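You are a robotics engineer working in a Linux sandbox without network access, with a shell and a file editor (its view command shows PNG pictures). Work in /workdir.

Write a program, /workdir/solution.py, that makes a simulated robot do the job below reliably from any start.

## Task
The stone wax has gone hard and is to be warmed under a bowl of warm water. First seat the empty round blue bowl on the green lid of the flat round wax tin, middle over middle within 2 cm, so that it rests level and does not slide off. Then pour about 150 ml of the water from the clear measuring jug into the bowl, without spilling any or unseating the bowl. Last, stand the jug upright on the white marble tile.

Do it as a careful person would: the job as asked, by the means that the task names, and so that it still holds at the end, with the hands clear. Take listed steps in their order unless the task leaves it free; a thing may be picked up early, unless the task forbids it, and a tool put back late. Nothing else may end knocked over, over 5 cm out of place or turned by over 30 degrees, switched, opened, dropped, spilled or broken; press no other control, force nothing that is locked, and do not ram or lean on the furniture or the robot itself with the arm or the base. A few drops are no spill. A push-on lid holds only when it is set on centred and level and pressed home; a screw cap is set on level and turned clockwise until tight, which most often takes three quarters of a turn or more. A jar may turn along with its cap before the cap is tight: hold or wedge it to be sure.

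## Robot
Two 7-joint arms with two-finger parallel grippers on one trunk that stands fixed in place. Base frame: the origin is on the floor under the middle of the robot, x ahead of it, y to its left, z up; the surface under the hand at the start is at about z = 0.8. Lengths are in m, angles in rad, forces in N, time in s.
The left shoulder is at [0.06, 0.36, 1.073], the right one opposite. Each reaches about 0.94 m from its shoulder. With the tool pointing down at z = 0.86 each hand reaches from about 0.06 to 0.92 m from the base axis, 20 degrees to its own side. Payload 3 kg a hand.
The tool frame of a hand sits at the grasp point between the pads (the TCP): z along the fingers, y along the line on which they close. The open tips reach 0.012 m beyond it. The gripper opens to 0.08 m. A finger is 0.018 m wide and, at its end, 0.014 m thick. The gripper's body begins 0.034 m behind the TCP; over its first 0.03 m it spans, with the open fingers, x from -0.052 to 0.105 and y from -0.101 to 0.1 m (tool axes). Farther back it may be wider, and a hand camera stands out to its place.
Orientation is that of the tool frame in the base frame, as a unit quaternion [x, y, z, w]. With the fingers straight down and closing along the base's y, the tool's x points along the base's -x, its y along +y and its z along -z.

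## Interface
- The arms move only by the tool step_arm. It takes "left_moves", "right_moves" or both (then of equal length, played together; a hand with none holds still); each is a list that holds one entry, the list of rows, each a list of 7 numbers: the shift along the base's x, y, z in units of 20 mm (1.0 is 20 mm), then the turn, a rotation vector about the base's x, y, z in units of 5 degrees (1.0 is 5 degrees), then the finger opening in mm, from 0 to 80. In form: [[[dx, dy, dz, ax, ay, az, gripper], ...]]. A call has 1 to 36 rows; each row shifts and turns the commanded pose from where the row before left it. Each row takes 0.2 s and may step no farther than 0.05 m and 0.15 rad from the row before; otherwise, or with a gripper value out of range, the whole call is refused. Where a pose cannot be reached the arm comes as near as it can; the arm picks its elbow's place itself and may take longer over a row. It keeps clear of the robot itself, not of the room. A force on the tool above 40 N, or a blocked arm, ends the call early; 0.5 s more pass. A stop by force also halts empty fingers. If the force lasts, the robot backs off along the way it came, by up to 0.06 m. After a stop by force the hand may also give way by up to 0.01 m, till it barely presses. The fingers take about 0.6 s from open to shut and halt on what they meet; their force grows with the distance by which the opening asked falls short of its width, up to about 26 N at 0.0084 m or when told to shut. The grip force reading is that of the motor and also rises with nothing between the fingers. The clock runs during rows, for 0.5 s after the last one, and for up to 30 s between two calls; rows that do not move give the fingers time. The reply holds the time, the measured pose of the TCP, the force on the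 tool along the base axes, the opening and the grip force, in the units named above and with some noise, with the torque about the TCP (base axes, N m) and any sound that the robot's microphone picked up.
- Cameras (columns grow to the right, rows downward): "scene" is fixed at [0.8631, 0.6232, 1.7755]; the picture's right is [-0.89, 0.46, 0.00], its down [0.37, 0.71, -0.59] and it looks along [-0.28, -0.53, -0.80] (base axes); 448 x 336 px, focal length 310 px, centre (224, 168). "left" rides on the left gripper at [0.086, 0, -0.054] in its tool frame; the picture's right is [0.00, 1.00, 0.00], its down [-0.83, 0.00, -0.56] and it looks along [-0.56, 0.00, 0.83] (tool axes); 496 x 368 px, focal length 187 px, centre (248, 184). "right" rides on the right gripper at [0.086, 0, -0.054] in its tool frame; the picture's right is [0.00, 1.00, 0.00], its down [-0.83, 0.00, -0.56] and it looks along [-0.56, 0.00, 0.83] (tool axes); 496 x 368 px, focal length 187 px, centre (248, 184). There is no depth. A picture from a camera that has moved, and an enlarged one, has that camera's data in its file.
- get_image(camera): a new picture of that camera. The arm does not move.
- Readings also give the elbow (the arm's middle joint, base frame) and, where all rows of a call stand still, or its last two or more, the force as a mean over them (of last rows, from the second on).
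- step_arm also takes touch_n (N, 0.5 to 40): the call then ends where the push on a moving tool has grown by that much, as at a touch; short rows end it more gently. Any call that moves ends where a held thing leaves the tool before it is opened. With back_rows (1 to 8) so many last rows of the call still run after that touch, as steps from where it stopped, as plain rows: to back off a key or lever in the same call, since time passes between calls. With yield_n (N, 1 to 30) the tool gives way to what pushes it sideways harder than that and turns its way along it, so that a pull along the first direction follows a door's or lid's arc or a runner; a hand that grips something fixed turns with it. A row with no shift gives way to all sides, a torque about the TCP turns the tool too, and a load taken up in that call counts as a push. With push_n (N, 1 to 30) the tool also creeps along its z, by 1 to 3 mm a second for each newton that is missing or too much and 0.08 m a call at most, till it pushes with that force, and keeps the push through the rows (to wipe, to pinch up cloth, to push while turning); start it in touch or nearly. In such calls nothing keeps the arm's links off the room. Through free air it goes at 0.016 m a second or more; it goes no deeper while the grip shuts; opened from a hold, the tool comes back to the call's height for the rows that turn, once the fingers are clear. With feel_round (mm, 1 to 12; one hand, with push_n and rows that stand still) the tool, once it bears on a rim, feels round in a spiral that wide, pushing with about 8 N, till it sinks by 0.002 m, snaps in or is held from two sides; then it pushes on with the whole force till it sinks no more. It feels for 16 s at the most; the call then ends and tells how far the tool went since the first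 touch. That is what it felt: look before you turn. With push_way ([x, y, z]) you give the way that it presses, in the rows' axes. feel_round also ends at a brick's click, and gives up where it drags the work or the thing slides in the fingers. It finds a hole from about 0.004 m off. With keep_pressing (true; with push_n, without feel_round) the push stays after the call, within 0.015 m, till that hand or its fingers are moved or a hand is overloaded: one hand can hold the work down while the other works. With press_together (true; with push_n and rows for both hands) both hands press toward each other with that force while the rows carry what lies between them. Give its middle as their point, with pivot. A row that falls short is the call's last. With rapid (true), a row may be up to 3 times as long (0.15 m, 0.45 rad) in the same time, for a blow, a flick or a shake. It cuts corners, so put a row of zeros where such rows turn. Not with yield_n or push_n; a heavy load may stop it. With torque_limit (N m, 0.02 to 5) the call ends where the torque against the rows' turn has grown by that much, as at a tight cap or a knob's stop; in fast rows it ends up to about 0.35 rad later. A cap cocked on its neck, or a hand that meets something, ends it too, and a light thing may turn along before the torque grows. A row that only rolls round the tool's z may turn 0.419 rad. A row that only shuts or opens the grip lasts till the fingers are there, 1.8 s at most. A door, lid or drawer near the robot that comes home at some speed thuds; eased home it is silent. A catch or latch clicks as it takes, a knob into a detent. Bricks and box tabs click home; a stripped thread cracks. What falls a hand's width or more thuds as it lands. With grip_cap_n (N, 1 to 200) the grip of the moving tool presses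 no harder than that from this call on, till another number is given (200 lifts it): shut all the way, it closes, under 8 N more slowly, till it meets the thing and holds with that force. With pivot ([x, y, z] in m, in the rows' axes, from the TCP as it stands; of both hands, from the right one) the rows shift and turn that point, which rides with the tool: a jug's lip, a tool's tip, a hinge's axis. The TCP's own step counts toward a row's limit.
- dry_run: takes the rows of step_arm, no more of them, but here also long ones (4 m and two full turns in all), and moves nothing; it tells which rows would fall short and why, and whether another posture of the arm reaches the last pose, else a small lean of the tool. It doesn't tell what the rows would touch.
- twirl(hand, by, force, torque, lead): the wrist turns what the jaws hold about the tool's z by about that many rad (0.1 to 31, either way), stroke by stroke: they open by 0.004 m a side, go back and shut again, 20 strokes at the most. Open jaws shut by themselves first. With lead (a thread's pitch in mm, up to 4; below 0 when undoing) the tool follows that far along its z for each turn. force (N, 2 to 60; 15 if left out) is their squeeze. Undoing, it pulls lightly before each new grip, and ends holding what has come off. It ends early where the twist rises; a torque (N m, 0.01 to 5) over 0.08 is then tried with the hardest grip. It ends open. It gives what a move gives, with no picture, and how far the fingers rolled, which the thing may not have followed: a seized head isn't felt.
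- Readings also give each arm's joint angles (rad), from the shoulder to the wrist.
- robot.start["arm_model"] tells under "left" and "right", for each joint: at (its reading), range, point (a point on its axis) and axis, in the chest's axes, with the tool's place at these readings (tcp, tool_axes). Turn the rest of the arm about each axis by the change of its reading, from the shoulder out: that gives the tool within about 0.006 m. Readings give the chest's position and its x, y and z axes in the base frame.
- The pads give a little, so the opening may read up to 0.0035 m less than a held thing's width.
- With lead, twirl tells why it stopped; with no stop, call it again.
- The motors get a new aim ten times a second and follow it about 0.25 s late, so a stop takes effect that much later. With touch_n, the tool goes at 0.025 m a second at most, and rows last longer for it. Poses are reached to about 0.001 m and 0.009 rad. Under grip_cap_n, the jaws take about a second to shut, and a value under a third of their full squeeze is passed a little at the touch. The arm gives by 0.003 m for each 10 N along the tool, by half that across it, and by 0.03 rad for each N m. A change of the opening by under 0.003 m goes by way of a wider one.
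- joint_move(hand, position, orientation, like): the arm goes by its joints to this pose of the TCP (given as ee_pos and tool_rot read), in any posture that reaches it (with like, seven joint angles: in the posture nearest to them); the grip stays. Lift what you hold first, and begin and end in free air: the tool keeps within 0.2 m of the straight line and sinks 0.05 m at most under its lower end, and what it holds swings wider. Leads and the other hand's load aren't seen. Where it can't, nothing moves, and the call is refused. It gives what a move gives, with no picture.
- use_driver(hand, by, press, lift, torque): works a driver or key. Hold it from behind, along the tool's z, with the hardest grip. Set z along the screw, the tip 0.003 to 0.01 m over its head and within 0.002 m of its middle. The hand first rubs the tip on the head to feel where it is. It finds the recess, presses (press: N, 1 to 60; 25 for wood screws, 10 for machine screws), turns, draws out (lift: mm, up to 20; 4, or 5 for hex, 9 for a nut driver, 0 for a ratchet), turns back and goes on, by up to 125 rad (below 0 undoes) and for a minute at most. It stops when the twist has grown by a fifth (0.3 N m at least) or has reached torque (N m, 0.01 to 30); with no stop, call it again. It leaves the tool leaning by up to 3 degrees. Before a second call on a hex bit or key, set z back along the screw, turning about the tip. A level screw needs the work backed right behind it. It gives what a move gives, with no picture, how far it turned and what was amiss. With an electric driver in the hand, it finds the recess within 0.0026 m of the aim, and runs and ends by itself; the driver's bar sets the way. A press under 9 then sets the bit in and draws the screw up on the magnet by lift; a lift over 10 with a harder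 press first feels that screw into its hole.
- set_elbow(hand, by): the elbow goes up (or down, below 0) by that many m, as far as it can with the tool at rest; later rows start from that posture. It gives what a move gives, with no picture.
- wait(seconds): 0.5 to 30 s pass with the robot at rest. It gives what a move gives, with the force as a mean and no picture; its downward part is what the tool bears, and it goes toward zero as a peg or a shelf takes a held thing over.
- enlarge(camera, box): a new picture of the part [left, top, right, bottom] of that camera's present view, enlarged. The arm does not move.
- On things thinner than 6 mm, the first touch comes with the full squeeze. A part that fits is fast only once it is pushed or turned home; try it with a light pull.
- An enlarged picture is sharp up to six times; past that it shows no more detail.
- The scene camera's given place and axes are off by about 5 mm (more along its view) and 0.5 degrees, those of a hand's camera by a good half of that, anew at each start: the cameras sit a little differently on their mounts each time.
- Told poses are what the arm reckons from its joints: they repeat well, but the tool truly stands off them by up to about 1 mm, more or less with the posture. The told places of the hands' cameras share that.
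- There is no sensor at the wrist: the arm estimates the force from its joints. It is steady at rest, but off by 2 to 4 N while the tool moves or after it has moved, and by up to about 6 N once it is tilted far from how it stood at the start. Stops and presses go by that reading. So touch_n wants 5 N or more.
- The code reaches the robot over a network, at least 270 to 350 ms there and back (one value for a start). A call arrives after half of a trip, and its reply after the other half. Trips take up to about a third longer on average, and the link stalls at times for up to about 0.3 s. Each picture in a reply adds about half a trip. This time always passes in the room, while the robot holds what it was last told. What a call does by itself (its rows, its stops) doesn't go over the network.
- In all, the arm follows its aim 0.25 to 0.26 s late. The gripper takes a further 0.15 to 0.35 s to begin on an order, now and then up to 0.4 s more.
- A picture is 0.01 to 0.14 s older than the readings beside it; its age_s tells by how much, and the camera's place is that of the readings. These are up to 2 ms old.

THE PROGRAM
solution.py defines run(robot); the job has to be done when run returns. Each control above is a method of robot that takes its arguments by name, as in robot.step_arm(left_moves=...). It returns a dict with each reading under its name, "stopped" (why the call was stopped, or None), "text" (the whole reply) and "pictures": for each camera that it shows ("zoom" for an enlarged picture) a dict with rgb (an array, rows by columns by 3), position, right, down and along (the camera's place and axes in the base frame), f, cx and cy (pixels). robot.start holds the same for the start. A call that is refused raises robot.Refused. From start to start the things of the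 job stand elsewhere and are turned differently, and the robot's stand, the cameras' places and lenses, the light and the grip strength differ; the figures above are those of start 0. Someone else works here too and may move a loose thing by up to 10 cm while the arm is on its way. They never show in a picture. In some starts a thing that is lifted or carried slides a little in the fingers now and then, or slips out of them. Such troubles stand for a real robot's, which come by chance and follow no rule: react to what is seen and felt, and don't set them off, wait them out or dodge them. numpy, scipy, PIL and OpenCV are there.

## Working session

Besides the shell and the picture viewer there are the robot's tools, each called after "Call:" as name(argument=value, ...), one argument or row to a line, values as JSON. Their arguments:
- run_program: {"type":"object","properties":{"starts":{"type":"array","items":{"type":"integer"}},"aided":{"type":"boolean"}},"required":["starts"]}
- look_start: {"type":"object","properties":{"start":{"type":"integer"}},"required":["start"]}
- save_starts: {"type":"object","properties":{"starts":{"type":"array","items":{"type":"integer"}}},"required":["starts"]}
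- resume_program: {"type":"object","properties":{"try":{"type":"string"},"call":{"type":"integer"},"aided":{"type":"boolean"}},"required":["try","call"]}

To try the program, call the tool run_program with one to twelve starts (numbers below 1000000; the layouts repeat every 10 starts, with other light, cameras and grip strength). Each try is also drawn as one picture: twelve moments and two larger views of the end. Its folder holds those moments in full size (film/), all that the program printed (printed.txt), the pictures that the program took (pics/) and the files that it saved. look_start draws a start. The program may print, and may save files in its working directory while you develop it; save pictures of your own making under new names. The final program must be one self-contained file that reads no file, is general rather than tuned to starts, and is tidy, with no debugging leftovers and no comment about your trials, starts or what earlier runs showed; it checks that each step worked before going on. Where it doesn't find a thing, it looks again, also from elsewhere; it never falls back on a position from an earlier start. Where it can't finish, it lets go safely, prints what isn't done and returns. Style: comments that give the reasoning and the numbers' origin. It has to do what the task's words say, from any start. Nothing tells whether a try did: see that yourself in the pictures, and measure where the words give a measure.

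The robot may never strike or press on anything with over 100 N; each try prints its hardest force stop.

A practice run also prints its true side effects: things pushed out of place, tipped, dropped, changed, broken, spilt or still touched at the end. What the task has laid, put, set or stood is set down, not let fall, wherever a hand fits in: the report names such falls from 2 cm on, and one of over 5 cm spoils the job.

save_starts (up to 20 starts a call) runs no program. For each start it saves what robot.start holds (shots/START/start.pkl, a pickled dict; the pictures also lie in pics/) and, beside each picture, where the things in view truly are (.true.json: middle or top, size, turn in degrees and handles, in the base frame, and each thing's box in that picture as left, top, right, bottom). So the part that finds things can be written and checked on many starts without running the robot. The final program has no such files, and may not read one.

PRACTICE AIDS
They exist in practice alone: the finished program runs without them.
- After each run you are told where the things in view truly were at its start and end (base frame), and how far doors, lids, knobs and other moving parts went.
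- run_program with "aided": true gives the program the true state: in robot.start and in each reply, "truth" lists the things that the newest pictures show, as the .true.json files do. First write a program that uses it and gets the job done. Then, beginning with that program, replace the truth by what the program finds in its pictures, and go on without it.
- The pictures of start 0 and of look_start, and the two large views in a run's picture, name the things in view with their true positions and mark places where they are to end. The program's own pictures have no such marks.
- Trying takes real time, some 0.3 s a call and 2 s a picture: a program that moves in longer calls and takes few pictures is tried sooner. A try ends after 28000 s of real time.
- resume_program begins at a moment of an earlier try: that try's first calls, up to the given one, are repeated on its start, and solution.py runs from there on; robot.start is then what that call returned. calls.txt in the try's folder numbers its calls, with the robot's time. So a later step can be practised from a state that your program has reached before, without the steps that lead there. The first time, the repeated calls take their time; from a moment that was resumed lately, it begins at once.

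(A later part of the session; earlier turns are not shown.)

```bash
cd /workdir && sed -n 1,560p solution.py
```

```text
"""Seat the bowl on the wax tin, pour 150 ml into it and stand the jug on the tile.

Each thing is found by laying its outline over the edges in the hand cameras' pictures.
One hand works while the other one watches. The left hand moves the bowl, the right one
the jug; both hold by pinching the wall at the rim.

A pose is [x, y, z, yaw, lean about x, lean about y]: first the yaw, then the lean. The
yaw is never wrapped, so it also tells how far a wrist is wound. A thing's origin is the
middle of its foot. A hand's is the TCP, with z pointing up the wrist and the camera at -x.
Sizes of things were measured in enlarged pictures; all lengths are in m. A match is the
share of an outline that lies on edges: 0.5 to 0.9 for a thing in plain view, and up to
about 0.3 by chance. The least matches asked for lie between, lower where a part is hidden.
"""
import cv2
import numpy as np
from scipy.spatial.transform import Rotation

DEG = np.pi / 180
UP = np.array([0.0, 0.0, 1.0])

TABLE = 0.8
WANTED_ML = 150
BOWL_RADIUS, BOWL_HEIGHT = 0.095, 0.081
TIN_HEIGHT = 0.032
TILE_HALF, TILE_HEIGHT = 0.1, 0.009
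JUG_HEIGHT, JUG_FLOOR = 0.145, 0.006
JUG_LIP = np.array([0.071, 0.0, JUG_HEIGHT])  # the spout points along the jug's x
CAMERA = np.array([-0.086, 0.0, 0.054])  # its place on the hand


class Setback(Exception):
    """A step did not work out; it may be tried again from a safe state."""


# ---------------------------------------------------------------- geometry

def heading(angle):
    return np.array([np.cos(angle), np.sin(angle), 0.0])


def bearing(vector):
    return np.arctan2(vector[..., 1], vector[..., 0])


def wrapped(angle):
    return (angle + np.pi) % (2 * np.pi) - np.pi


def apart(a, b):
    """Distance on the level."""
    return np.linalg.norm(a[..., :2] - b[..., :2], axis=-1)


def pose_at(position, yaw=0.0, lean=0.0, towards=0.0):
    """A pose whose top leans by `lean` towards the bearing `towards`."""
    return np.r_[position[:3], yaw, -lean * np.sin(towards), lean * np.cos(towards)]


def axes_of(poses):
    flat = poses.reshape(-1, 6)
    zero = np.zeros(len(flat))
    turn = (Rotation.from_rotvec(np.c_[flat[:, 4:], zero])
            * Rotation.from_rotvec(np.c_[zero, zero, flat[:, 3]]))
    return turn.as_matrix().reshape(poses.shape[:-1] + (3, 3))


def pose_from(position, axes, near):
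    """The pose with these axes whose yaw is nearest to `near`."""
    pose = pose_at(position, 0.0, np.arccos(min(axes[2, 2], 1.0)), bearing(axes[:, 2]))
    pose[3] = near + wrapped(bearing(axes_of(pose).T @ axes[:, 0]) - near)
    return pose


def placed(poses, points):
    return points @ np.swapaxes(axes_of(poses), -1, -2) + poses[..., None, :3]


def chained(a, b):
    return pose_from(placed(a, b[:3])[0], axes_of(a) @ axes_of(b), a[3] + b[3])


def inverse(pose):
    back = axes_of(pose).T
    return pose_from(-back @ pose[:3], back, -pose[3])


def raised(pose, height):
    return pose + np.r_[UP * height, 0, 0, 0]


def drawn_back(pose, distance):
    """The pose moved along its own z."""
    return chained(pose, pose_at(UP * distance))


def arc(radius, height, half=np.pi, pieces=48):
    angle = np.linspace(-half, half, pieces + 1)
    return np.c_[radius * np.cos(angle), radius * np.sin(angle), np.full(pieces + 1, height)]


def polyline(corners, piece):
    corners = np.array(corners)
    sides = [np.linspace(a, b, int(np.ceil(np.linalg.norm(b - a) / piece)), endpoint=False)
             for a, b in zip(corners, corners[1:])]
    return np.vstack(sides + [corners[-1:]])


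def square(half, height):
    corners = [(1, 1), (-1, 1), (-1, -1), (1, -1), (1, 1)]
    return polyline([(x * half, y * half, height) for x, y in corners], 0.02)


def disc(radius, height):
    return np.vstack([arc(radius * part, height, pieces=12) for part in (0.4, 0.7, 1.0)])


def strokes(*lines):
    """An outline: the middles of the lines' pieces, and a point just ahead of each."""
    a = np.vstack([line[:-1] for line in lines])
    b = np.vstack([line[1:] for line in lines])
    return np.array([0.5 * a + 0.5 * b, 0.4 * a + 0.6 * b])


# ---------------------------------------------------------------- the things

def jug_bore(height):
    """The jug's inner radius, which widens from 48.5 mm at the foot to 57.5 mm at the rim."""
    return 0.0485 + 0.062 * height


def jug_holds(tilt):
    """The ml that stay in the jug at this tilt: thin slices, cut off level with the spout."""
    step = 0.0005
    height = np.arange(JUG_FLOOR, JUG_HEIGHT, step)
    radius = jug_bore(height)
    # The water leaves halfway out along the narrow spout, 0.065 from the axis.
    cut = np.clip((0.065 - (JUG_HEIGHT - height) / np.tan(tilt)) / radius, -1, 1)
    return 1e6 * step * np.sum(radius**2 * (np.arccos(cut) - cut * np.sqrt(1 - cut**2)))


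def tilt_that_leaves(ml):
    tilts = np.arange(85, 5, -1) * DEG
    return np.interp(ml, [jug_holds(tilt) for tilt in tilts], tilts)


def jug_outline():
    """The rim, which swells into the spout, and the top bar of the handle."""
    angle = np.linspace(-np.pi, np.pi, 73)
    radius = 0.0592 + 0.012 * np.exp(-(angle / 0.29)**2)
    half = [(-0.062, 0.011, 0.137), (-0.094, 0.011, 0.137), (-0.096, 0.008, 0.135)]
    handle = polyline(half + [(x, -y, z) for x, y, z in half[::-1]], 0.003)
    return strokes(arc(radius, JUG_HEIGHT, pieces=72), handle)


def finger_outline():
    """Edges of the wide open fingers on the side that faces the camera, as (y, z)."""
    edges = [[(0.040, -0.0085), (0.055, -0.0085), (0.055, 0.006)],
             [(0.050, -0.0075), (0.050, 0.006)],
             [(0.0565, 0.0075), (0.0675, 0.023), (0.0675, 0.033)],
             [(0.0492, 0.0072), (0.0397, 0.0163), (0.046, 0.0285)]]
    return strokes(*[polyline([(-0.008, side * y, z) for y, z in edge], 0.002)
                     for edge in edges for side in (1, -1)])


class Thing:
    """An outline, and a test of the colours inside and outside it.

    Colours are logarithms of (R, G, B) over the picture's bright level, so that they outlast
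    a change of light. Each limit lies about midway between the thing and its nearest
    look-alike. The test's outcome, from 0 to 1, scales the outline's match.
    """

    def __init__(self, name, outline, inside, outside, colours_fit, least_match):
        self.name, self.outline, self.least_match = name, outline, least_match
        self.inside, self.outside, self.colours_fit = inside, outside, colours_fit

    def facing(self, poses, picture):
        """A round thing has no yaw of its own: its x is turned to the camera."""
        poses = poses.copy()
        if self is not TILE:
            poses[..., 3] = bearing(picture.eye - poses[..., :3])
        return poses


def blueness(colour):
    return colour[2] - colour[0]


def is_blue(inside, outside):
    """The bowl's floor has blue round it too. Blue crates are darker, as is a bowl in shadow."""
    return (blueness(inside) > 0.3 > blueness(outside)) * (1.0 if inside[2] > -0.35 else 0.6)


def is_dark_green(inside, outside):
    red, green, blue = inside - outside
    return red < -0.3 and green - red > 0.04 and green - blue > 0.02


def is_water(inside, outside):
    red, green, blue = inside - outside
    return (-0.5 < green < 0.22 and 0.025 < blue - red < 0.25 and green - red > 0.012
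            and blueness(inside) < 0.3)


def is_white(inside, outside):
    return abs(blueness(inside) + 0.05) < 0.25 and (inside - outside).mean() > -0.35


def water_at(level):
    """The jug is all but invisible from afar; the edge of its water is not."""
    return Thing("jug", strokes(arc(jug_bore(level), level)), disc(0.04, level),
                 arc(0.075, level), is_water, 0.4)


# The tin's foot and its lid's skirt show only on the side towards the camera.
TIN_FRONT = [arc(0.042, 0.001, 1.3, 14), arc(0.045, 0.0205, 1.3, 14)]
TIN = Thing("tin", strokes(*TIN_FRONT, arc(0.0455, TIN_HEIGHT), arc(0.0385, 0.033)),
            disc(0.033, TIN_HEIGHT), arc(0.07, 0.02), is_dark_green, 0.45)
COVERED_TIN = strokes(*TIN_FRONT)
BOWL = Thing("bowl", strokes(arc(BOWL_RADIUS, BOWL_HEIGHT, pieces=72)),
             disc(0.075, BOWL_HEIGHT), arc(0.12, BOWL_HEIGHT), is_blue, 0.4)
TILE = Thing("tile", strokes(square(TILE_HALF, TILE_HEIGHT)), disc(0.09, TILE_HEIGHT),
             square(0.12, 0.0), is_white, 0.45)
BOWL_RIM = strokes(arc(BOWL_RADIUS, 0.0, pieces=72))  # about its own middle
JUG_OUTLINE = jug_outline()


# ---------------------------------------------------------------- seeing

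def blurred(image, sigma):
    return cv2.GaussianBlur(image, (0, 0), sigma)


class Picture:
    def __init__(self, shot, mount_error):
        self.axes = np.array([shot["right"], shot["down"], shot["along"]])
        self.eye = np.array(shot["position"]) + mount_error @ self.axes
        self.focal = shot["f"]
        self.centre = np.array([shot["cx"], shot["cy"]]) - 0.5  # pixels count from their middle
        self.colours = np.log(shot["rgb"].astype(np.float32) + 12)  # 12 quiets the dark grain
        self.colours -= np.percentile(self.colours[..., 2], 90)
        self.size = np.array(self.colours.shape[1::-1])
        # The direction of each edge as a doubled angle, of length 1 once it stands out of
        # the grain: glass then counts as much as paint. Soft shadows are filtered out.
        dy, dx = np.gradient(blurred(self.colours, 0.8) - blurred(self.colours, 3), axis=(0, 1))
        xx, yy, xy = (blurred((a * b).sum(2), 1) for a, b in ((dx, dx), (dy, dy), (dx, dy)))
        strength = xx + yy + 1.5 * np.median(xx + yy) + 1e-9
        edges = np.dstack([yy - xx, -2 * xy]) / strength[..., None]
        # A skirt round each edge leads a search to it from some pixels away.
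        self.edges = (edges + blurred(edges, 1.5)) / 2

    def pixels(self, points):
        ray = (points - self.eye) @ self.axes.T
        pixels = self.centre + self.focal * ray[..., :2] / np.maximum(ray[..., 2:], 1e-3)
        return pixels.astype(np.float32)

    def shows(self, points):
        pixels = self.pixels(points)
        return ((pixels >= 0) & (pixels <= self.size - 1)).all(-1)

    def colours_at(self, points):
        return cv2.remap(self.colours, self.pixels(points)[None], None, cv2.INTER_LINEAR,
                         borderMode=cv2.BORDER_REPLICATE)[0]

    def match(self, poses, outline):
        """For each pose, about the share of the outline that runs along edges."""
        at, ahead = (self.pixels(placed(poses, points)) for points in outline)
        x, y = np.moveaxis(ahead - at, -1, 0)
        edge = cv2.remap(self.edges, at, None, cv2.INTER_LINEAR)
        along = edge[..., 0] * (x * x - y * y) + edge[..., 1] * 2 * x * y
        return (along / (x * x + y * y + 1e-12)).mean(-1)

    def colours_fit(self, thing, pose):
        return thing.colours_fit(*(np.median(self.colours_at(placed(pose, points)), axis=0)
                                   for points in (thing.inside, thing.outside)))


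def fitted(pictures, outline, pose, spread, rounds=20):
    """The best pose within about `spread` of the given one, and its match.

    Differential evolution: it follows the slanting ridges on which distance trades
    against height and lean, and hidden parts of the outline do not lead it astray.
    """
    chance = np.random.default_rng(0)
    trials = pose + chance.uniform(-1, 1, (100 * rounds, 6)) * spread
    for _ in range(rounds):
        marks = np.mean([picture.match(trials, outline) for picture in pictures], axis=0)
        best = trials[np.argsort(marks)[-50:]]
        a, b, c = best[chance.integers(len(best), size=(3, 300))]
        children = a + chance.uniform(0.1, 0.8, (len(a), 1)) * (b - c)
        trials = np.vstack([best, np.clip(children, pose - spread, pose + spread)])
    return best[-1], marks.max()


def slack(level, height=0.0, yaw=0.0, lean=0.0):
    return np.array([level, level, height, yaw, lean, lean])


def search(picture, thing, around, span):
    """Each (pose, match) within `span` of `around` at which the thing may be standing."""
    step = 3.5 * np.linalg.norm(around[:3] - picture.eye) / picture.focal  # 3.5 px
    offsets = np.arange(-span, span + step, step)
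    floors = [TABLE, TABLE + TIN_HEIGHT] if thing is BOWL else [TABLE]
    turn = min(1.5 * step / TILE_HALF, 7.5 * DEG)  # its corners move about as far as a step
    yaws = np.arange(0, np.pi / 2, turn) if thing is TILE else [0.0]
    poses = np.array(np.meshgrid(around[0] + offsets, around[1] + offsets, floors,
                                 yaws, 0, 0)).reshape(6, -1).T
    poses = thing.facing(poses[picture.shows(poses[:, :3])], picture)
    if not len(poses):
        return []
    batches = np.array_split(poses, len(poses) // 4000 + 1)
    marks = np.concatenate([picture.match(batch, thing.outline) for batch in batches])
    spread = slack(step, yaw=turn if thing is TILE else 0.0)
    found = []
    for _ in range(12):  # the best dozen of the grid leave room for the look-alikes
        peak = poses[marks.argmax()]
        marks[apart(poses, peak) < 3 * step] = -1
        pose, match = fitted([picture], thing.outline, peak, spread, rounds=4)
        found.append((pose, match * picture.colours_fit(thing, pose)))
    return found


def read_jug(picture, rough):
    """The standing jug's pose and its water's level from a near view, or None if unclear."""
    rim = strokes(arc(0.0592, JUG_HEIGHT, pieces=72))
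    pose, _ = fitted([picture], rim, rough, slack(0.014, 0.006))
    turns = np.tile(pose, (180, 1))
    turns[:, 3] = np.arange(-180, 180, 2) * DEG
    marks = picture.match(turns, JUG_OUTLINE)
    pose = turns[marks.argmax()]
    # Spout and handle are a third of the outline; they must win clearly over chance edges.
    lead = marks.max() - marks[abs(wrapped(turns[:, 3] - pose[3])) > 20 * DEG].max()
    pose, match = fitted([picture], JUG_OUTLINE, pose, slack(0.003, 0.003, 4 * DEG))
    if match < 0.25 or lead < 0.05:
        return None
    pose[2] = rough[2]
    levels = np.arange(0.008, 0.12, 0.001)
    marks = [picture.match(pose[None], water_at(level).outline)[0] for level in levels]
    return pose, levels[np.argmax(marks)]


def read_pool(picture, bowl):
    """The ml in the bowl, from the ring that still water draws on its far wall, or None."""
    bowl, _ = fitted([picture], BOWL.outline, bowl, slack(0.008, 0.008))
    bowl[3] = bearing(bowl[:3] - picture.eye)
    # The inner wall from the floor's edge up, as (height, radius, ml that fill it so far).
    heights, radii, ml = np.transpose([(0.0087, 0.055, 0), (0.0205, 0.0697, 153),
                                       (0.036, 0.08, 430)])
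    levels = np.arange(0.008, 0.036, 0.0002)
    marks = np.array([picture.match(bowl[None], strokes(arc(radius, level, 85 * DEG)))[0]
                      for level, radius in zip(levels, np.interp(levels, heights, radii))])
    # The smooth wall has no chance edges, so a ring in deep shadow may count with little. The
    # floor's edge still shows through the water: rings get a bonus of 0.15 for each cm higher.
    rings = marks > 0.2
    best = np.argmax(marks + 15 * levels * rings)
    return np.interp(levels[best], heights, ml) if rings.any() else None


class Camera:
    def __init__(self, robot, name):
        self.robot, self.name = robot, name
        self.mount_error = np.zeros(3)
        self.whole = None  # its last picture, for as long as it has not moved

    def picture(self):
        shot = self.robot.get_image(camera=self.name)["pictures"][self.name]
        self.whole = Picture(shot, self.mount_error)
        return self.whole

    def close_up(self, middle, radius):
        """An enlargement that shows this much round `middle`."""
        whole = self.whole or self.picture()
        half = whole.focal * radius / max((middle[:3] - whole.eye) @ whole.axes[2], radius)
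        half = np.minimum(half * whole.size / whole.size[1], whole.size / 2)
        centre = np.clip(whole.pixels(middle[:3]), half, whole.size - half)
        box = [int(value) for value in np.r_[centre - half, centre + half]]
        shot = self.robot.enlarge(camera=self.name, box=box)["pictures"]["zoom"]
        return Picture(shot, self.mount_error)


# ---------------------------------------------------------------- moving

# The longest row (m, rad) of an empty hand, of a loaded one, and when feeling for a touch.
FREE, LADEN, FEELING = (0.04, 0.13), (0.016, 0.07), (0.004, 0.02)
PINCH_OPENING = 30  # mm: 13 mm of play on each side of a wall
HOVER = 0.07  # from a pinch back to where the finger tips are 3 cm clear of the rim
FREE_AIR = TABLE + JUG_HEIGHT + 0.07  # the jug is the tallest thing where the hands go
HANDS_APART = 0.32  # a hand with its camera, or a leaning wrist, takes up to 0.15 round the TCP


class Hand(Camera):
    def __init__(self, robot, side):
        super().__init__(robot, side)
        self.reading = robot.start
        model = robot.start["arm_model"][side]
        self.shoulder = np.add(robot.start["chest position"], model["point"][0])
        # The middle of the last joint's range; the right arm is the left one's mirror image.
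        self.easy_yaw = np.sign(self.shoulder[1]) * np.mean(model["range"][6])
        self.opening = 80
        self.pose = self.measured(0.0)
        self.home = pose_at([0.45, 0.5 * np.sign(self.shoulder[1]), 1.15])  # out of the way
        self.other = None
        self.pinch = None  # its pose on the load
        self.way_back = []  # the poses that lead to where the load can be set down
        self.mount_error = self.calibrate(robot.start["pictures"][side])

    def calibrate(self, shot):
        """How far the camera sits off its told place, judged by where it sees the fingers.

        The mounts are off by some 3 mm, more along the view; the search allows four times that.
        """
        picture = Picture(shot, np.zeros(3))
        seen, match = fitted([picture], finger_outline(), self.pose, slack(0.013, 0.013), 30)
        return picture.axes @ (self.pose - seen)[:3] if match > 0.4 else np.zeros(3)

    def measured(self, near):
        tool = Rotation.from_quat(self.reading[self.name + "_tool_rot"]).as_matrix()
        return pose_from(np.array(self.reading[self.name + "_ee_pos"]), tool * [-1, 1, -1], near)

    def holds(self):
        """The walls are 3 to 4 mm thick; empty fingers shut to nothing."""
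        return self.opening == 0 and self.reading[self.name + "_width"] > 0.0012

    def wound(self, pose):
        """The same pose, with the yaw that is nearest to the middle of the wrist's range."""
        middle = bearing(pose[:3] - self.shoulder) + self.easy_yaw
        return np.r_[pose[:3], middle + wrapped(pose[3] - middle), pose[4:]]

    def load(self):
        return chained(self.pose, inverse(self.pinch))

    def holding(self, *loads):
        """The hand's poses for these poses of its load."""
        return [self.wound(chained(load, self.pinch)) for load in loads]

    def rows(self, poses):
        rows = []
        for a, b in zip([self.pose, *poses], poses):
            turn = Rotation.from_matrix(axes_of(b) @ axes_of(a).T).as_rotvec()
            rows.append(np.r_[(b - a)[:3] / 0.02, turn / (5 * DEG), self.opening].tolist())
        return {self.name + "_moves": [rows]}

    def paced(self, way, pace, ramp):
        """For each call its poses along the way, which gather and lose speed over `ramp` rows."""
        way = np.array([self.pose, *way])
        legs = np.diff(way, axis=0)
        effort = np.maximum(np.linalg.norm(legs[:, :3], axis=1) / pace[0],
                            (abs(legs[:, 3]) + np.linalg.norm(legs[:, 4:], axis=1)) / pace[1])
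        marks = np.r_[0, np.cumsum(effort + 1e-9)]
        calls = int(marks[-1] // (36 - ramp)) + 1  # a call takes 36 rows
        count = np.arange(1, int(marks[-1] / calls) + ramp + 1)
        speed = np.minimum(np.minimum(count, count[::-1]), ramp)
        stops = (np.arange(calls)[:, None] + np.cumsum(speed) / speed.sum()) * marks[-1] / calls
        return np.stack([np.interp(stops, marks, column) for column in way.T], axis=-1)

    def reaches(self, *way):
        """Ask the robot; the way is cut into long rows that pass through each of its poses."""
        poses = [pose for a, b in zip([self.pose, *way], way)
                 for pose in np.linspace(a, b, int(abs(b[3] - a[3])) + 2)[1:]]
        return "every row is in reach" in self.robot.dry_run(**self.rows(poses))["text"]

    def go(self, way, pace, **options):
        """Follow the way; False if the robot stopped or fell short of its end."""
        self.whole = None
        for poses in self.paced(way, pace, 1 if pace is FEELING else 3):
            self.reading = self.robot.step_arm(**self.rows(poses), **options)
            self.pose = poses[-1]
            measured = self.measured(self.pose[3])
            miss = measured - self.pose
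            # Twice what the arm gives under its load and lags behind at the end of a call.
            if self.reading["stopped"] or np.linalg.norm(miss[:3]) > 0.006 or abs(miss[3]) > 0.06:
                self.pose = self.wound(measured)  # the next rows count from here
                return False
        return True

    def move(self, *way, pace=None):
        laden = self.holds()
        arrived = self.go(way, pace or (LADEN if laden else FREE))
        if laden and not self.holds():
            raise Setback(f"the {self.name} hand lost its load")
        if not arrived:
            raise Setback(f"the {self.name} hand did not arrive: "
                          + (self.reading["stopped"] or "out of reach"))

    def feel(self, goal, force):
        """Creep to the goal or up to something firm; returns how far short of it the hand is.

        The force reading wanders while the arm moves, so a stop counts only if the hand
        gets no farther at the next push.
        """
        for _ in range(5):
            before = self.pose
            self.go([goal], FEELING, touch_n=force)
            short = np.linalg.norm((goal - self.pose)[:3])
            if min(short, np.linalg.norm((before - self.pose)[:3])) < 0.003:
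                break
        return short

    def by_free_air(self, goal):
        goal = self.wound(goal)
        return [*(raised(pose, max(FREE_AIR - pose[2], 0)) for pose in (self.pose, goal)), goal]

    def travel(self, goal):
        """Take the empty hand there; the other one makes way unless it is at work."""
        if not self.other.holds() and apart(self.other.pose, goal) < HANDS_APART:
            self.other.move(*self.other.by_free_air(self.other.home))
        if abs(self.wound(goal) - self.pose).max() > 0.005:
            self.move(*self.by_free_air(goal))

    def view(self, target, azimuth, elevation, distance, lean=0.0):
        """Bring the camera to look along `azimuth` and down on the target, as near as it gets."""
        pose = pose_at(np.zeros(3), azimuth, -lean, azimuth)
        away = UP * np.sin(elevation) - heading(azimuth) * np.cos(elevation)
        pose[:3] = target[:3] + distance * away - axes_of(pose) @ CAMERA
        easy = np.r_[self.shoulder[0] + 0.5, self.shoulder[1], pose[2:]]  # at half of its reach
        for pose in np.linspace(pose, easy, 12):
            if self.reaches(self.wound(pose)):
                break
        self.travel(pose)

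    def jaws(self, opening):
        self.opening = opening
        self.reading = self.robot.step_arm(**self.rows([self.pose] * 2))

    def take(self, grip, lift):
        """From above the rim, go down astride the wall, shut on it and note the way back."""
        self.way_back = []
        self.move(drawn_back(grip, HOVER - 0.015))
        # 8 N are twice the drift of the force reading. A rim that is propped up by the tile
        # stops the palm up to 1 cm early; a finger tip that lands on a rim stops 4 cm early.
        if self.feel(grip, 8) > 0.012:
            raise Setback(f"the {self.name} fingers met something on the way down")
        self.jaws(0)
        if not self.holds() or self.reading[self.name + "_width"] > 0.008:  # two walls thick
            self.release()
            raise Setback(f"the {self.name} fingers did not close on the wall")
        self.way_back = [raised(self.pose, lift)]

    def release(self):
        self.jaws(PINCH_OPENING)
        self.go([drawn_back(self.pose, HOVER)], LADEN)

    def put_back(self):
        """From any state, bring what is still held down on a flat place."""
        if self.holds() and self.way_back:
            self.go(self.way_back, LADEN)
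        if self.holds():
            self.feel(raised(self.pose, -0.1), 5)


# ---------------------------------------------------------------- the job

# Loads are carried low, so that what slips out lands on its foot and no water splashes. Only at
# the tin and the tile do they go higher, so that they clear these even after a slide of 3 cm.
BOWL_LIFT, BOWL_LIFT_AT_TIN = 0.05, 0.07
JUG_LIFT, JUG_LIFT_AT_TILE = 0.03, 0.044
# Places of the left hand that overlook its half of the table; the right one's mirror them.
VIEWPOINTS = [(0.56, 0.28, 1.22), (0.48, 0.4, 1.15), (0.66, 0.2, 1.15), (0.5, 0.15, 1.3)]
# Middle to middle, the bowl's rim and the tip of the jug's handle meet at 0.095 + 0.096.
HANDLE_ROOM = 0.19
```

```bash
cd /workdir && sed -n 560,1080p solution.py
```

```text
HANDLE_ROOM = 0.19


def pinch_on(azimuth, radius, height, flare, quarter):
    """A hand's pose on a thing: astride its wall and in line with the wall's flare."""
    return pose_at(radius * heading(azimuth) + height * UP, azimuth + quarter * np.pi / 2,
                   flare, azimuth)


def bowl_pinch(azimuth):
    # 27 mm deep, so that the palm, 34 mm behind the TCP, just clears the rim.
    return pinch_on(azimuth, 0.0865, BOWL_HEIGHT - 0.027, 14 * DEG, 1)


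def jug_pinches(*from_handle):
    # As deep as the palm allows, with the hand turned either way.
    return [pinch_on(np.pi + angle * DEG, 0.0565, JUG_HEIGHT - 0.03, 3.3 * DEG, quarter)
            for angle in from_handle for quarter in (1, -1)]


# A finger fits 29 deg from the handle. There the tipped jug twists the pads least.
POURING_PINCHES = jug_pinches(-29, 29)
CARRYING_PINCHES = jug_pinches(-29, 29, -80, 80, -130, 130)


def pouring(bowl, tilt):
    """The jug's pose at this tilt, on the way from upright beside the bowl to pouring.

    The lip comes in from outside the rim to 35 mm short of the middle, and sinks so that
    the jug's wall stays 2 cm off the rim. Meanwhile the spout swings from the left
    towards the robot, which keeps the wrist within the arm's reach.
    """
    tilts = np.array([0, 45, 70]) * DEG
    azimuth = np.interp(tilt, tilts, [105, 140, 140]) * DEG
    short = np.interp(tilt, tilts, [0.108, 0.038, 0.032])
    height = BOWL_HEIGHT + np.interp(tilt, tilts, [0.083, 0.062, 0.036])
    lip = pose_at(bowl[:3] - short * heading(azimuth) + height * UP, azimuth, tilt, azimuth)
    return chained(lip, pose_at(-JUG_LIP))


def beside(bowl):
    """Where the carried jug makes ready to pour: far enough for its handle to swing round."""
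    jug = chained(pouring(bowl, 0.0), pose_at([-0.06, 0.0, 0.0]))
    return raised(jug, TABLE + JUG_LIFT - jug[2])


class Job:
    def __init__(self, robot):
        self.robot = robot
        self.left, self.right = Hand(robot, "left"), Hand(robot, "right")
        self.left.other, self.right.other = self.right, self.left
        self.scene = Camera(robot, "scene")
        self.known = {}  # where each thing was last seen, by name
        self.level = 0.04  # of the water in the jug; a guess that is near enough to find it
        self.at_first, self.poured = None, 0.0  # ml in the jug before pouring; in the bowl
        self.to_do = [self.find_the_things, self.seat_the_bowl, self.pour_the_water,
                      self.stand_the_jug, self.check_the_bowl]

    def let_go(self):
        """Both hands end empty, open and at home; a load is noted where it was left or lost."""
        loads = {self.left: "bowl", self.right: "jug"}
        for hand in sorted(loads, key=Hand.holds):  # an empty one makes way first
            if hand.opening == 0:
                hand.put_back()
                self.known[loads[hand]] = pose_at([*hand.load()[:2], TABLE])
                hand.release()
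            hand.opening = 80
            hand.go(hand.by_free_air(hand.home), FREE)

    # ---- finding

    def note(self, thing, candidates):
        """Take the best candidate for the thing's pose, if it is good enough; else None."""
        pose, match = max(candidates, key=lambda candidate: candidate[1], default=(None, 0.0))
        if match < thing.least_match:
            return None
        self.known[thing.name] = pose
        return pose

    def glance(self, camera, thing):
        """Look for the thing without moving, well past the 10 cm that it may have been pushed."""
        picture, last = camera.picture(), self.known[thing.name]
        # Where it was last seen its outline is proof enough, whatever shadows do to its colours.
        stayed = fitted([picture], thing.outline, thing.facing(last, picture), slack(0.012), 6)
        return self.note(thing, [stayed, *search(picture, thing, last, 0.14)])

    def survey(self, hand, *things):
        """Look over the table from one place after another until all these things are seen."""
        side = np.sign(hand.shoulder[1])
        for x, y, z in VIEWPOINTS:
            hand.travel(pose_at([x, side * y, z]))
            picture, ahead = hand.picture(), np.array([x + 0.15, side * y, TABLE])
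            things = [thing for thing in things
                      if self.note(thing, search(picture, thing, ahead, 0.5)) is None]
            if not things:
                return
        raise Setback("cannot find the " + " and the ".join(thing.name for thing in things))

    def look_down(self, hand, name, turn=0, distance=0.27):
        """View a thing from above, along the arm or turned from that by some degrees.

        At 72 deg it shows clear of the fingers, which stay 15 cm over the jug.
        """
        pose = self.known[name]
        hand.view(raised(pose, 0.1), bearing(pose[:3] - hand.shoulder) + turn * DEG,
                  72 * DEG, distance, -5 * DEG)

    def find(self, hand, thing):
        """Look from where the empty hand is, then from three sides, then over the table."""
        for turn in (None, 0, 60, -60):
            if turn is not None:
                self.look_down(hand, thing.name, turn)
            if self.glance(hand, thing) is not None:
                break
        else:
            self.survey(hand, thing)
        return self.known[thing.name]

    def find_the_things(self):
        self.survey(self.right, TIN, TILE, water_at(self.level))
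        self.survey(self.left, BOWL)

    # ---- the bowl

    def measure_bowl(self):
        """The free bowl's whole pose: it may stand on the table, on the tin or half on it."""
        hand = self.left
        for turn in (0, 60, -60):
            rough = drawn_back(self.find(hand, BOWL), BOWL_HEIGHT)
            rim, match = fitted([hand.close_up(rough, 0.125)], BOWL_RIM, rough,
                                slack(0.035, 0.04, lean=20 * DEG), 30)
            bowl = drawn_back(rim, -BOWL_HEIGHT)
            if match > 0.55 and bowl[2] > TABLE - 0.012:
                # The fit is good to 4 deg and 5 mm; half on the tin the bowl leans by 20 deg.
                if np.hypot(*bowl[4:]) < 6 * DEG:
                    floor = TABLE + TIN_HEIGHT * (bowl[2] > TABLE + TIN_HEIGHT / 2)
                    bowl = pose_at([*rim[:2], floor])
                self.known["bowl"] = bowl
                return bowl
            self.look_down(hand, "bowl", turn)
        raise Setback("the bowl's rim cannot be made out")

    def watch_tin(self):
        """From low down, the right hand still sees the tin's front when the bowl is on it.

        The bowl overhangs it by 5 cm; leaning back keeps the wrist from the other hand.
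        """
        self.right.view(raised(self.known["tin"], 0.02), 20 * DEG, 29 * DEG, 0.38, 30 * DEG)

    def measure_tin(self):
        rough = self.glance(self.right, TIN)
        if rough is not None:
            close_up = self.right.close_up(raised(rough, 0.015), 0.06)
            self.known["tin"], match = fitted([close_up], TIN.outline, rough, slack(0.012))
            if match > TIN.least_match:
                return self.known["tin"]
        raise Setback("the tin cannot be seen")

    def tin_stays(self):
        """Whether the tin is still where it was measured, now that the bowl hides its lid."""
        tin = self.known["tin"]
        close_up = self.right.close_up(raised(tin, 0.015), 0.07)
        pose, match = fitted([close_up], COVERED_TIN, tin, slack(0.03))
        return match > 0.2 and apart(pose, tin) < 0.007  # in the shadow the fit is good to 4 mm

    def bowl_grip(self):
        """Choose the pinch on the bowl's side nearest the shoulder; returns the hand's pose."""
        hand, bowl = self.left, self.known["bowl"]
        hand.pinch = bowl_pinch(bearing(hand.shoulder - bowl[:3]) - bowl[3])
        grip, = hand.holding(bowl)
        # On a tipped bowl the hand follows only as far as leaves its body 2 cm over the table.
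        grip[4:] *= min(26 * DEG / np.hypot(*grip[4:]), 1)
        return grip

    def take_bowl(self):
        """Hover over the rim until a new look finds it under the hand; then pinch and lift."""
        hand = self.left
        hand.opening = PINCH_OPENING
        for _ in range(4):
            hand.travel(drawn_back(self.bowl_grip(), HOVER + 0.015))
            self.measure_bowl()
            grip = self.bowl_grip()
            if np.linalg.norm((drawn_back(grip, HOVER + 0.015) - hand.pose)[:3]) < 0.015:
                hand.take(grip, BOWL_LIFT)
                hand.move(*hand.way_back)
                return
        raise Setback("the bowl is not under the hand")

    def follow_bowl(self):
        """Measure the hand's true pose on the bowl, which sags, twists and may have slid.

        The holding hand sees its rim from near, the watching hand sees it whole.
        """
        hand = self.left
        expected = drawn_back(hand.load(), BOWL_HEIGHT)
        pictures = [hand.picture(), self.right.close_up(expected, 0.12)]
        # It can only slide down, and by no more than the 39 mm up to the finger tips.
        rim, match = fitted(pictures, BOWL_RIM, raised(expected, -0.012),
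                            slack(0.025, 0.03, lean=0.15), 30)
        if match < 0.35:
            raise Setback("the bowl does not hang as it was taken")
        hand.pinch = chained(inverse(drawn_back(rim, -BOWL_HEIGHT)), hand.pose)

    def seat_the_bowl(self):
        hand = self.left
        if apart(self.find(hand, BOWL), self.known["tin"]) > 0.15:  # nearer, it hides the tin
            self.find(self.right, TIN)
        if apart(self.known["jug"], self.known["tin"]) < HANDLE_ROOM:
            self.make_room()
        self.watch_tin()
        self.take_bowl()

        def over_tin(aside, height):
            # The hand comes from the left and ends there, out of the other one's sight line.
            side = 110 * DEG
            foot = self.known["tin"][:3] + aside * heading(side) + height * UP
            return hand.holding(pose_at(foot, side - bearing(hand.pinch)))[0]

        for _ in range(4):
            hand.move(over_tin(0.15, BOWL_LIFT))  # the two radii and 1 cm: the lid shows whole
            self.watch_tin()
            expected = self.known["tin"]
            if apart(self.measure_tin(), expected) > 0.02:
                continue
            self.follow_bowl()
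            if hand.pinch[2] > BOWL_HEIGHT - 0.008:
                raise Setback("the bowl has slid to the finger tips")
            hand.move(over_tin(0.13, BOWL_LIFT_AT_TIN), over_tin(0.0, BOWL_LIFT_AT_TIN))
            self.follow_bowl()
            hand.move(over_tin(0.0, TIN_HEIGHT + 0.012))
            # 3 mm past the lid cover the error of the fit; the pinch gives that much.
            landed = hand.feel(over_tin(0.0, TIN_HEIGHT - 0.003), 5) < 0.008
            if landed and self.tin_stays():
                break
            hand.move(over_tin(0.0, BOWL_LIFT))
        else:
            raise Setback("the tin is not under the bowl")
        self.known["bowl"] = raised(pose_at(self.known["tin"]), TIN_HEIGHT)
        hand.release()
        if not self.tin_stays():
            raise Setback("the tin has not stayed under the bowl")
        self.check_the_bowl()

    def check_the_bowl(self):
        """It must be level, up on the lid and centred: 14 mm leave 6 of the 2 cm for errors.

        If a second look from above agrees that it is not, it is to be seated anew.
        """
        for second_look in (False, True):
            if second_look:
                self.look_down(self.left, "bowl")
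            bowl = self.measure_bowl()
            if (not bowl[4:].any() and bowl[2] > TABLE + TIN_HEIGHT / 2
                    and apart(bowl, self.known["tin"]) < 0.014):
                return
        if self.seat_the_bowl not in self.to_do:
            self.to_do.insert(0, self.seat_the_bowl)
        raise Setback("the bowl does not sit level on the middle of the lid")

    # ---- the jug

    def off_tile_middle(self, pose):
        """How far from the tile's middle, measured square to its nearer edge."""
        return abs(placed(inverse(self.known["tile"]), pose[:3])[0, :2]).max()

    def measure_jug(self):
        """Look into the jug from above, from other sides if its handle does not show."""
        hand = self.right
        for turn, distance in ((0, 0.27), (50, 0.24), (-50, 0.24), (0, 0.21), (100, 0.24)):
            jug = self.known["jug"]
            self.look_down(hand, "jug", turn, distance)
            rough = self.glance(hand, water_at(self.level))
            if rough is None:
                self.survey(hand, water_at(self.level))
            elif apart(rough, jug) < 0.05:  # else it is too far aside for this view
                rough[2] = TABLE + TILE_HEIGHT * (self.off_tile_middle(rough) < TILE_HALF)
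                seen = read_jug(hand.close_up(raised(rough, 0.1), 0.115), rough)
                if seen is not None:
                    self.known["jug"], self.level = seen
                    return seen[0]
        raise Setback("the jug cannot be seen standing upright")

    def take_jug(self, pinches, route):
        """Shut on the jug in the first of these ways with which it can follow the route.

        Returns False if there is none.
        """
        hand = self.right
        hand.opening = PINCH_OPENING
        for _ in range(3):
            jug = self.measure_jug()
            for pinch in pinches:
                hand.pinch = pinch
                # The outer finger stands 0.031 beyond the wall; 15 mm more keep it off the bowl.
                finger = placed(jug, 0.0875 * heading(bearing(pinch)))[0]
                way = hand.holding(raised(jug, HOVER), jug, *route)
                if apart(finger, self.known["bowl"]) > BOWL_RADIUS + 0.015 and hand.reaches(*way):
                    break
            else:
                return False
            hand.travel(drawn_back(way[1], HOVER))
            still = self.glance(hand, water_at(self.level))
            if still is not None and apart(still, jug) < 0.012:  # within the fingers' play
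                hand.take(way[1], JUG_LIFT)
                self.level = self.level_in_hand()
                return True
        raise Setback("the jug is not under the hand")

    def level_in_hand(self):
        """The water's height over where the pinch puts the jug's foot; good to 1 mm from here."""
        jug = self.right.load()
        middle = raised(pose_at(jug), self.level)
        ring = strokes(arc(jug_bore(self.level), 0.0, pieces=72))
        for least_match in (0.5, 0.4, 0.3):
            close_up = self.right.close_up(middle, 0.075)
            pose, match = fitted([close_up], ring, middle, slack(0.012, 0.018), 30)
            if match > least_match:
                return pose[2] - jug[2]
            self.robot.wait(seconds=2)  # water that still sloshes has no round edge
        raise Setback("the jug is not in the hand as it should be")

    def follow_jug(self):
        """See that the jug still hangs in the hand, and allow for what it has slid."""
        hand = self.right
        hand.pinch = drawn_back(hand.pinch, self.level - self.level_in_hand())
        if hand.pinch[2] > JUG_HEIGHT - 0.018:  # 12 mm; as much again, and the pads are off
            raise Setback("the jug has slid too far in the fingers")

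    def touches_tile(self, jug):
        """Whether its foot, of radius 0.051, is over the tile or within 1 cm of it."""
        return self.off_tile_middle(jug) < TILE_HALF + 0.061

    def wide_of_bowl(self, jug):
        bowl = self.known["bowl"]
        outwards = max(HANDLE_ROOM + 0.03 - apart(jug, bowl), 0) * heading(bearing(jug - bowl))
        return jug + np.r_[outwards, 0, 0, 0]

    def move_jug(self, *jugs):
        """Carry it over these places, and note the way back to the last one clear of the tile."""
        hand = self.right
        lifts = [JUG_LIFT_AT_TILE if self.touches_tile(jug) else JUG_LIFT for jug in jugs]
        poses = hand.holding(*[pose_at([*jug[:2], TABLE + lift], jug[3])
                               for jug, lift in zip(jugs, lifts)])
        hand.move(*poses)
        hand.way_back = poses[-1:] if lifts[-1] == JUG_LIFT else poses[::-1] + hand.way_back

    def carry_jug(self, goal):
        """Lift the jug, turn it about its own axis and take it there, wide of the bowl.

        A jug that slips over the table lands between the fingers and is dragged on unfelt. So
        it is checked after the lift and again just before it gets to the tile.
        """
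        hand = self.right
        self.move_jug(hand.load())
        self.follow_jug()
        start = self.wide_of_bowl(hand.load())
        turned = pose_at(start, goal[3])
        turned[3] = start[3] + (hand.holding(turned)[0] - hand.pose)[3]  # as the wrist can turn
        self.move_jug(*np.linspace(start, turned, 20))
        way = [self.wide_of_bowl(pose_at(place, goal[3])) for place in np.linspace(start, goal, 60)]
        edge = np.argmax([self.touches_tile(jug) for jug in way])
        if edge:
            self.move_jug(*way[:edge])
            self.follow_jug()
        self.move_jug(*way[edge:], goal)

    def set_jug_down(self, floor):
        """Lower the jug until it is borne; if it has slid, it lands that much earlier."""
        hand, jug = self.right, self.right.load()
        if hand.feel(raised(hand.pose, floor - jug[2] - 0.015), 5) < 0.003:
            raise Setback("nothing bears the jug")
        self.known["jug"] = pose_at([*jug[:2], floor], jug[3])
        hand.release()

    def make_room(self):
        """Stand the jug well away from the tin, turned as it will be for pouring."""
        jug, tin = self.known["jug"], self.known["tin"]
        # It never goes towards the robot, where the table ends.
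        shifts = [(x, y) for x in (0.0, 0.04, 0.08) for y in np.arange(0.0, -0.25, -0.04)]
        places = [pose_at([jug[0] + x, jug[1] + y, TABLE + JUG_LIFT], beside(tin)[3])
                  for x, y in sorted(shifts, key=np.linalg.norm)]
        places = [place for place in places
                  if apart(place, tin) > HANDLE_ROOM + 0.07 and not self.touches_tile(place)]
        if not (places and self.take_jug(CARRYING_PINCHES, places[:1])):
            raise Setback("the jug cannot be moved to a free place")
        self.carry_jug(places[0])
        self.set_jug_down(TABLE)

    # ---- pouring

    def watch_bowl(self):
        """From here the pool's far edge shows, and the left hand is well clear of the jug."""
        self.left.opening = 80
        self.left.view(raised(self.known["bowl"], 0.02), -70 * DEG, 46 * DEG, 0.48, 10 * DEG)

    def fetch_jug(self):
        """Take the jug so that it can be tipped, and bring it beside the bowl."""
        bowl = self.known["bowl"]
        route = [beside(bowl), *[pouring(bowl, tilt * DEG) for tilt in (0, 15, 30, 45, 60, 72)]]
        if not self.take_jug(POURING_PINCHES, route):
            self.make_room()
            if not self.take_jug(POURING_PINCHES, route):
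                raise Setback("no grip for pouring is within reach")
        self.carry_jug(beside(bowl))
        self.follow_jug()

    def tip_jug(self, tilt, pace=LADEN):
        """Go from the present tilt to this one, on the way that keeps the jug off the rim."""
        hand = self.right
        start = np.hypot(*hand.load()[4:])
        tilts = np.linspace(start, tilt, int(abs(tilt - start) / (5 * DEG)) + 2)
        jugs = [pouring(self.known["bowl"], between) for between in tilts]
        hand.move(*hand.holding(*jugs), pace=pace)

    def pool(self):
        bowl = self.known["bowl"]
        return read_pool(self.left.close_up(raised(bowl, 0.055), 0.1), bowl)

    def pour_portions(self):
        """Tip the jug as far as leaves the right amount in it, then look and top up.

        A degree of tilt is worth some 20 ml, and the jug sags in the pinch by about that. So
        the first portion stays 35 ml short; a rest under 12 ml is not worth another one.
        """
        area = 1e6 * np.pi * jug_bore(self.level / 2)**2  # ml for each m of level
        in_jug = area * (self.level - JUG_FLOOR)
        self.at_first = self.at_first or in_jug
        self.poured = self.at_first - in_jug
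        pause = tilt_that_leaves(in_jug) - 10 * DEG  # nothing runs here, even with a slosh
        while WANTED_ML - self.poured > 12:
            portion = min(WANTED_ML - self.poured, WANTED_ML - 35)
            in_jug -= portion
            if in_jug < 0:
                raise Setback("the jug holds too little water")
            self.tip_jug(pause)
            self.tip_jug(tilt_that_leaves(in_jug), FEELING)
            self.robot.wait(seconds=2)  # till the stream has died away
            self.tip_jug(pause)
            self.robot.wait(seconds=0.5)  # till the pool lies still
            seen = self.pool()
            if seen is None or abs(seen - self.poured - portion) > 70:  # twice that margin
                raise Setback("the bowl does not show the water that was poured")
            self.level -= (seen - self.poured) / area
            self.poured = seen

    def pour_the_water(self):
        self.watch_bowl()
        self.fetch_jug()
        self.check_the_bowl()
        self.watch_bowl()
        try:
            self.pour_portions()
        finally:  # no shorter way back is clear of the rim
            self.tip_jug(0.0)
            self.move_jug(beside(self.known["bowl"]))
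        self.check_the_bowl()

    # ---- the tile

    def place_on_tile(self):
        """The jug's pose, as near the tile's middle as the arm reaches and the bowl allows."""
        hand, tile = self.right, self.known["tile"]
        home = bearing(hand.shoulder - tile[:3])
        # The jug's foot stays wholly on the tile up to 0.049 off the middle, and stands firm
        # up to 0.075. With the pinch on its near side the arm reaches farthest: pointing down
        # at this height, to 0.82 from the shoulder.
        grid = np.arange(-0.075, 0.076, 0.0125)
        for offset in sorted(((x, y, TILE_HEIGHT) for x in grid for y in grid), key=np.linalg.norm):
            jug = pose_at(placed(tile, np.array(offset))[0], home - bearing(hand.pinch))
            way = hand.holding(raised(jug, HOVER), jug)
            if (apart(jug, self.known["bowl"]) > HANDLE_ROOM
                    and apart(way[0], hand.shoulder) < 0.82 and hand.reaches(*way)):
                return jug
        raise Setback("the tile is out of reach")

    def jug_is_on_tile(self):
        """Seen with an empty hand. The water's edge is a level ring only in an upright jug."""
        jug = self.find(self.right, water_at(self.level))
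        self.find(self.right, TILE)
        return self.off_tile_middle(jug) < TILE_HALF - 0.015  # or it would tip off the edge

    def stand_the_jug(self):
        hand = self.right
        if not hand.holds():
            self.find(hand, TILE)
            if not self.take_jug(CARRYING_PINCHES, []):
                raise Setback("no grip on the jug is within reach")
        for _ in range(3):
            tile = self.known["tile"]
            self.carry_jug(self.place_on_tile())
            if all(self.glance(camera, TILE) is None for camera in (hand, self.left, self.scene)):
                raise Setback("the tile cannot be seen under the jug")
            if apart(self.known["tile"], tile) < 0.02:
                break
        else:
            raise Setback("the tile is not under the jug")
        self.set_jug_down(TABLE + TILE_HEIGHT)
        if not self.jug_is_on_tile():
            raise Setback("the jug does not stand on the tile")


def run(robot):
    job = Job(robot)
    setbacks = 0
    while job.to_do and setbacks < 12:  # about three more attempts for each step
        step = job.to_do[0]
        try:
            step()
            job.to_do.remove(step)
        except (Setback, robot.Refused) as trouble:
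            setbacks += 1
            print(f"Could not {step.__name__.replace('_', ' ')}: {trouble}.")
            job.let_go()
    job.let_go()
    if job.to_do:
        print("Not done: " + ", ".join(step.__name__.replace("_", " ") for step in job.to_do) + ".")
    else:
        print(f"Done: the bowl is on the tin with about {job.poured:.0f} ml, the jug on the tile.")
```

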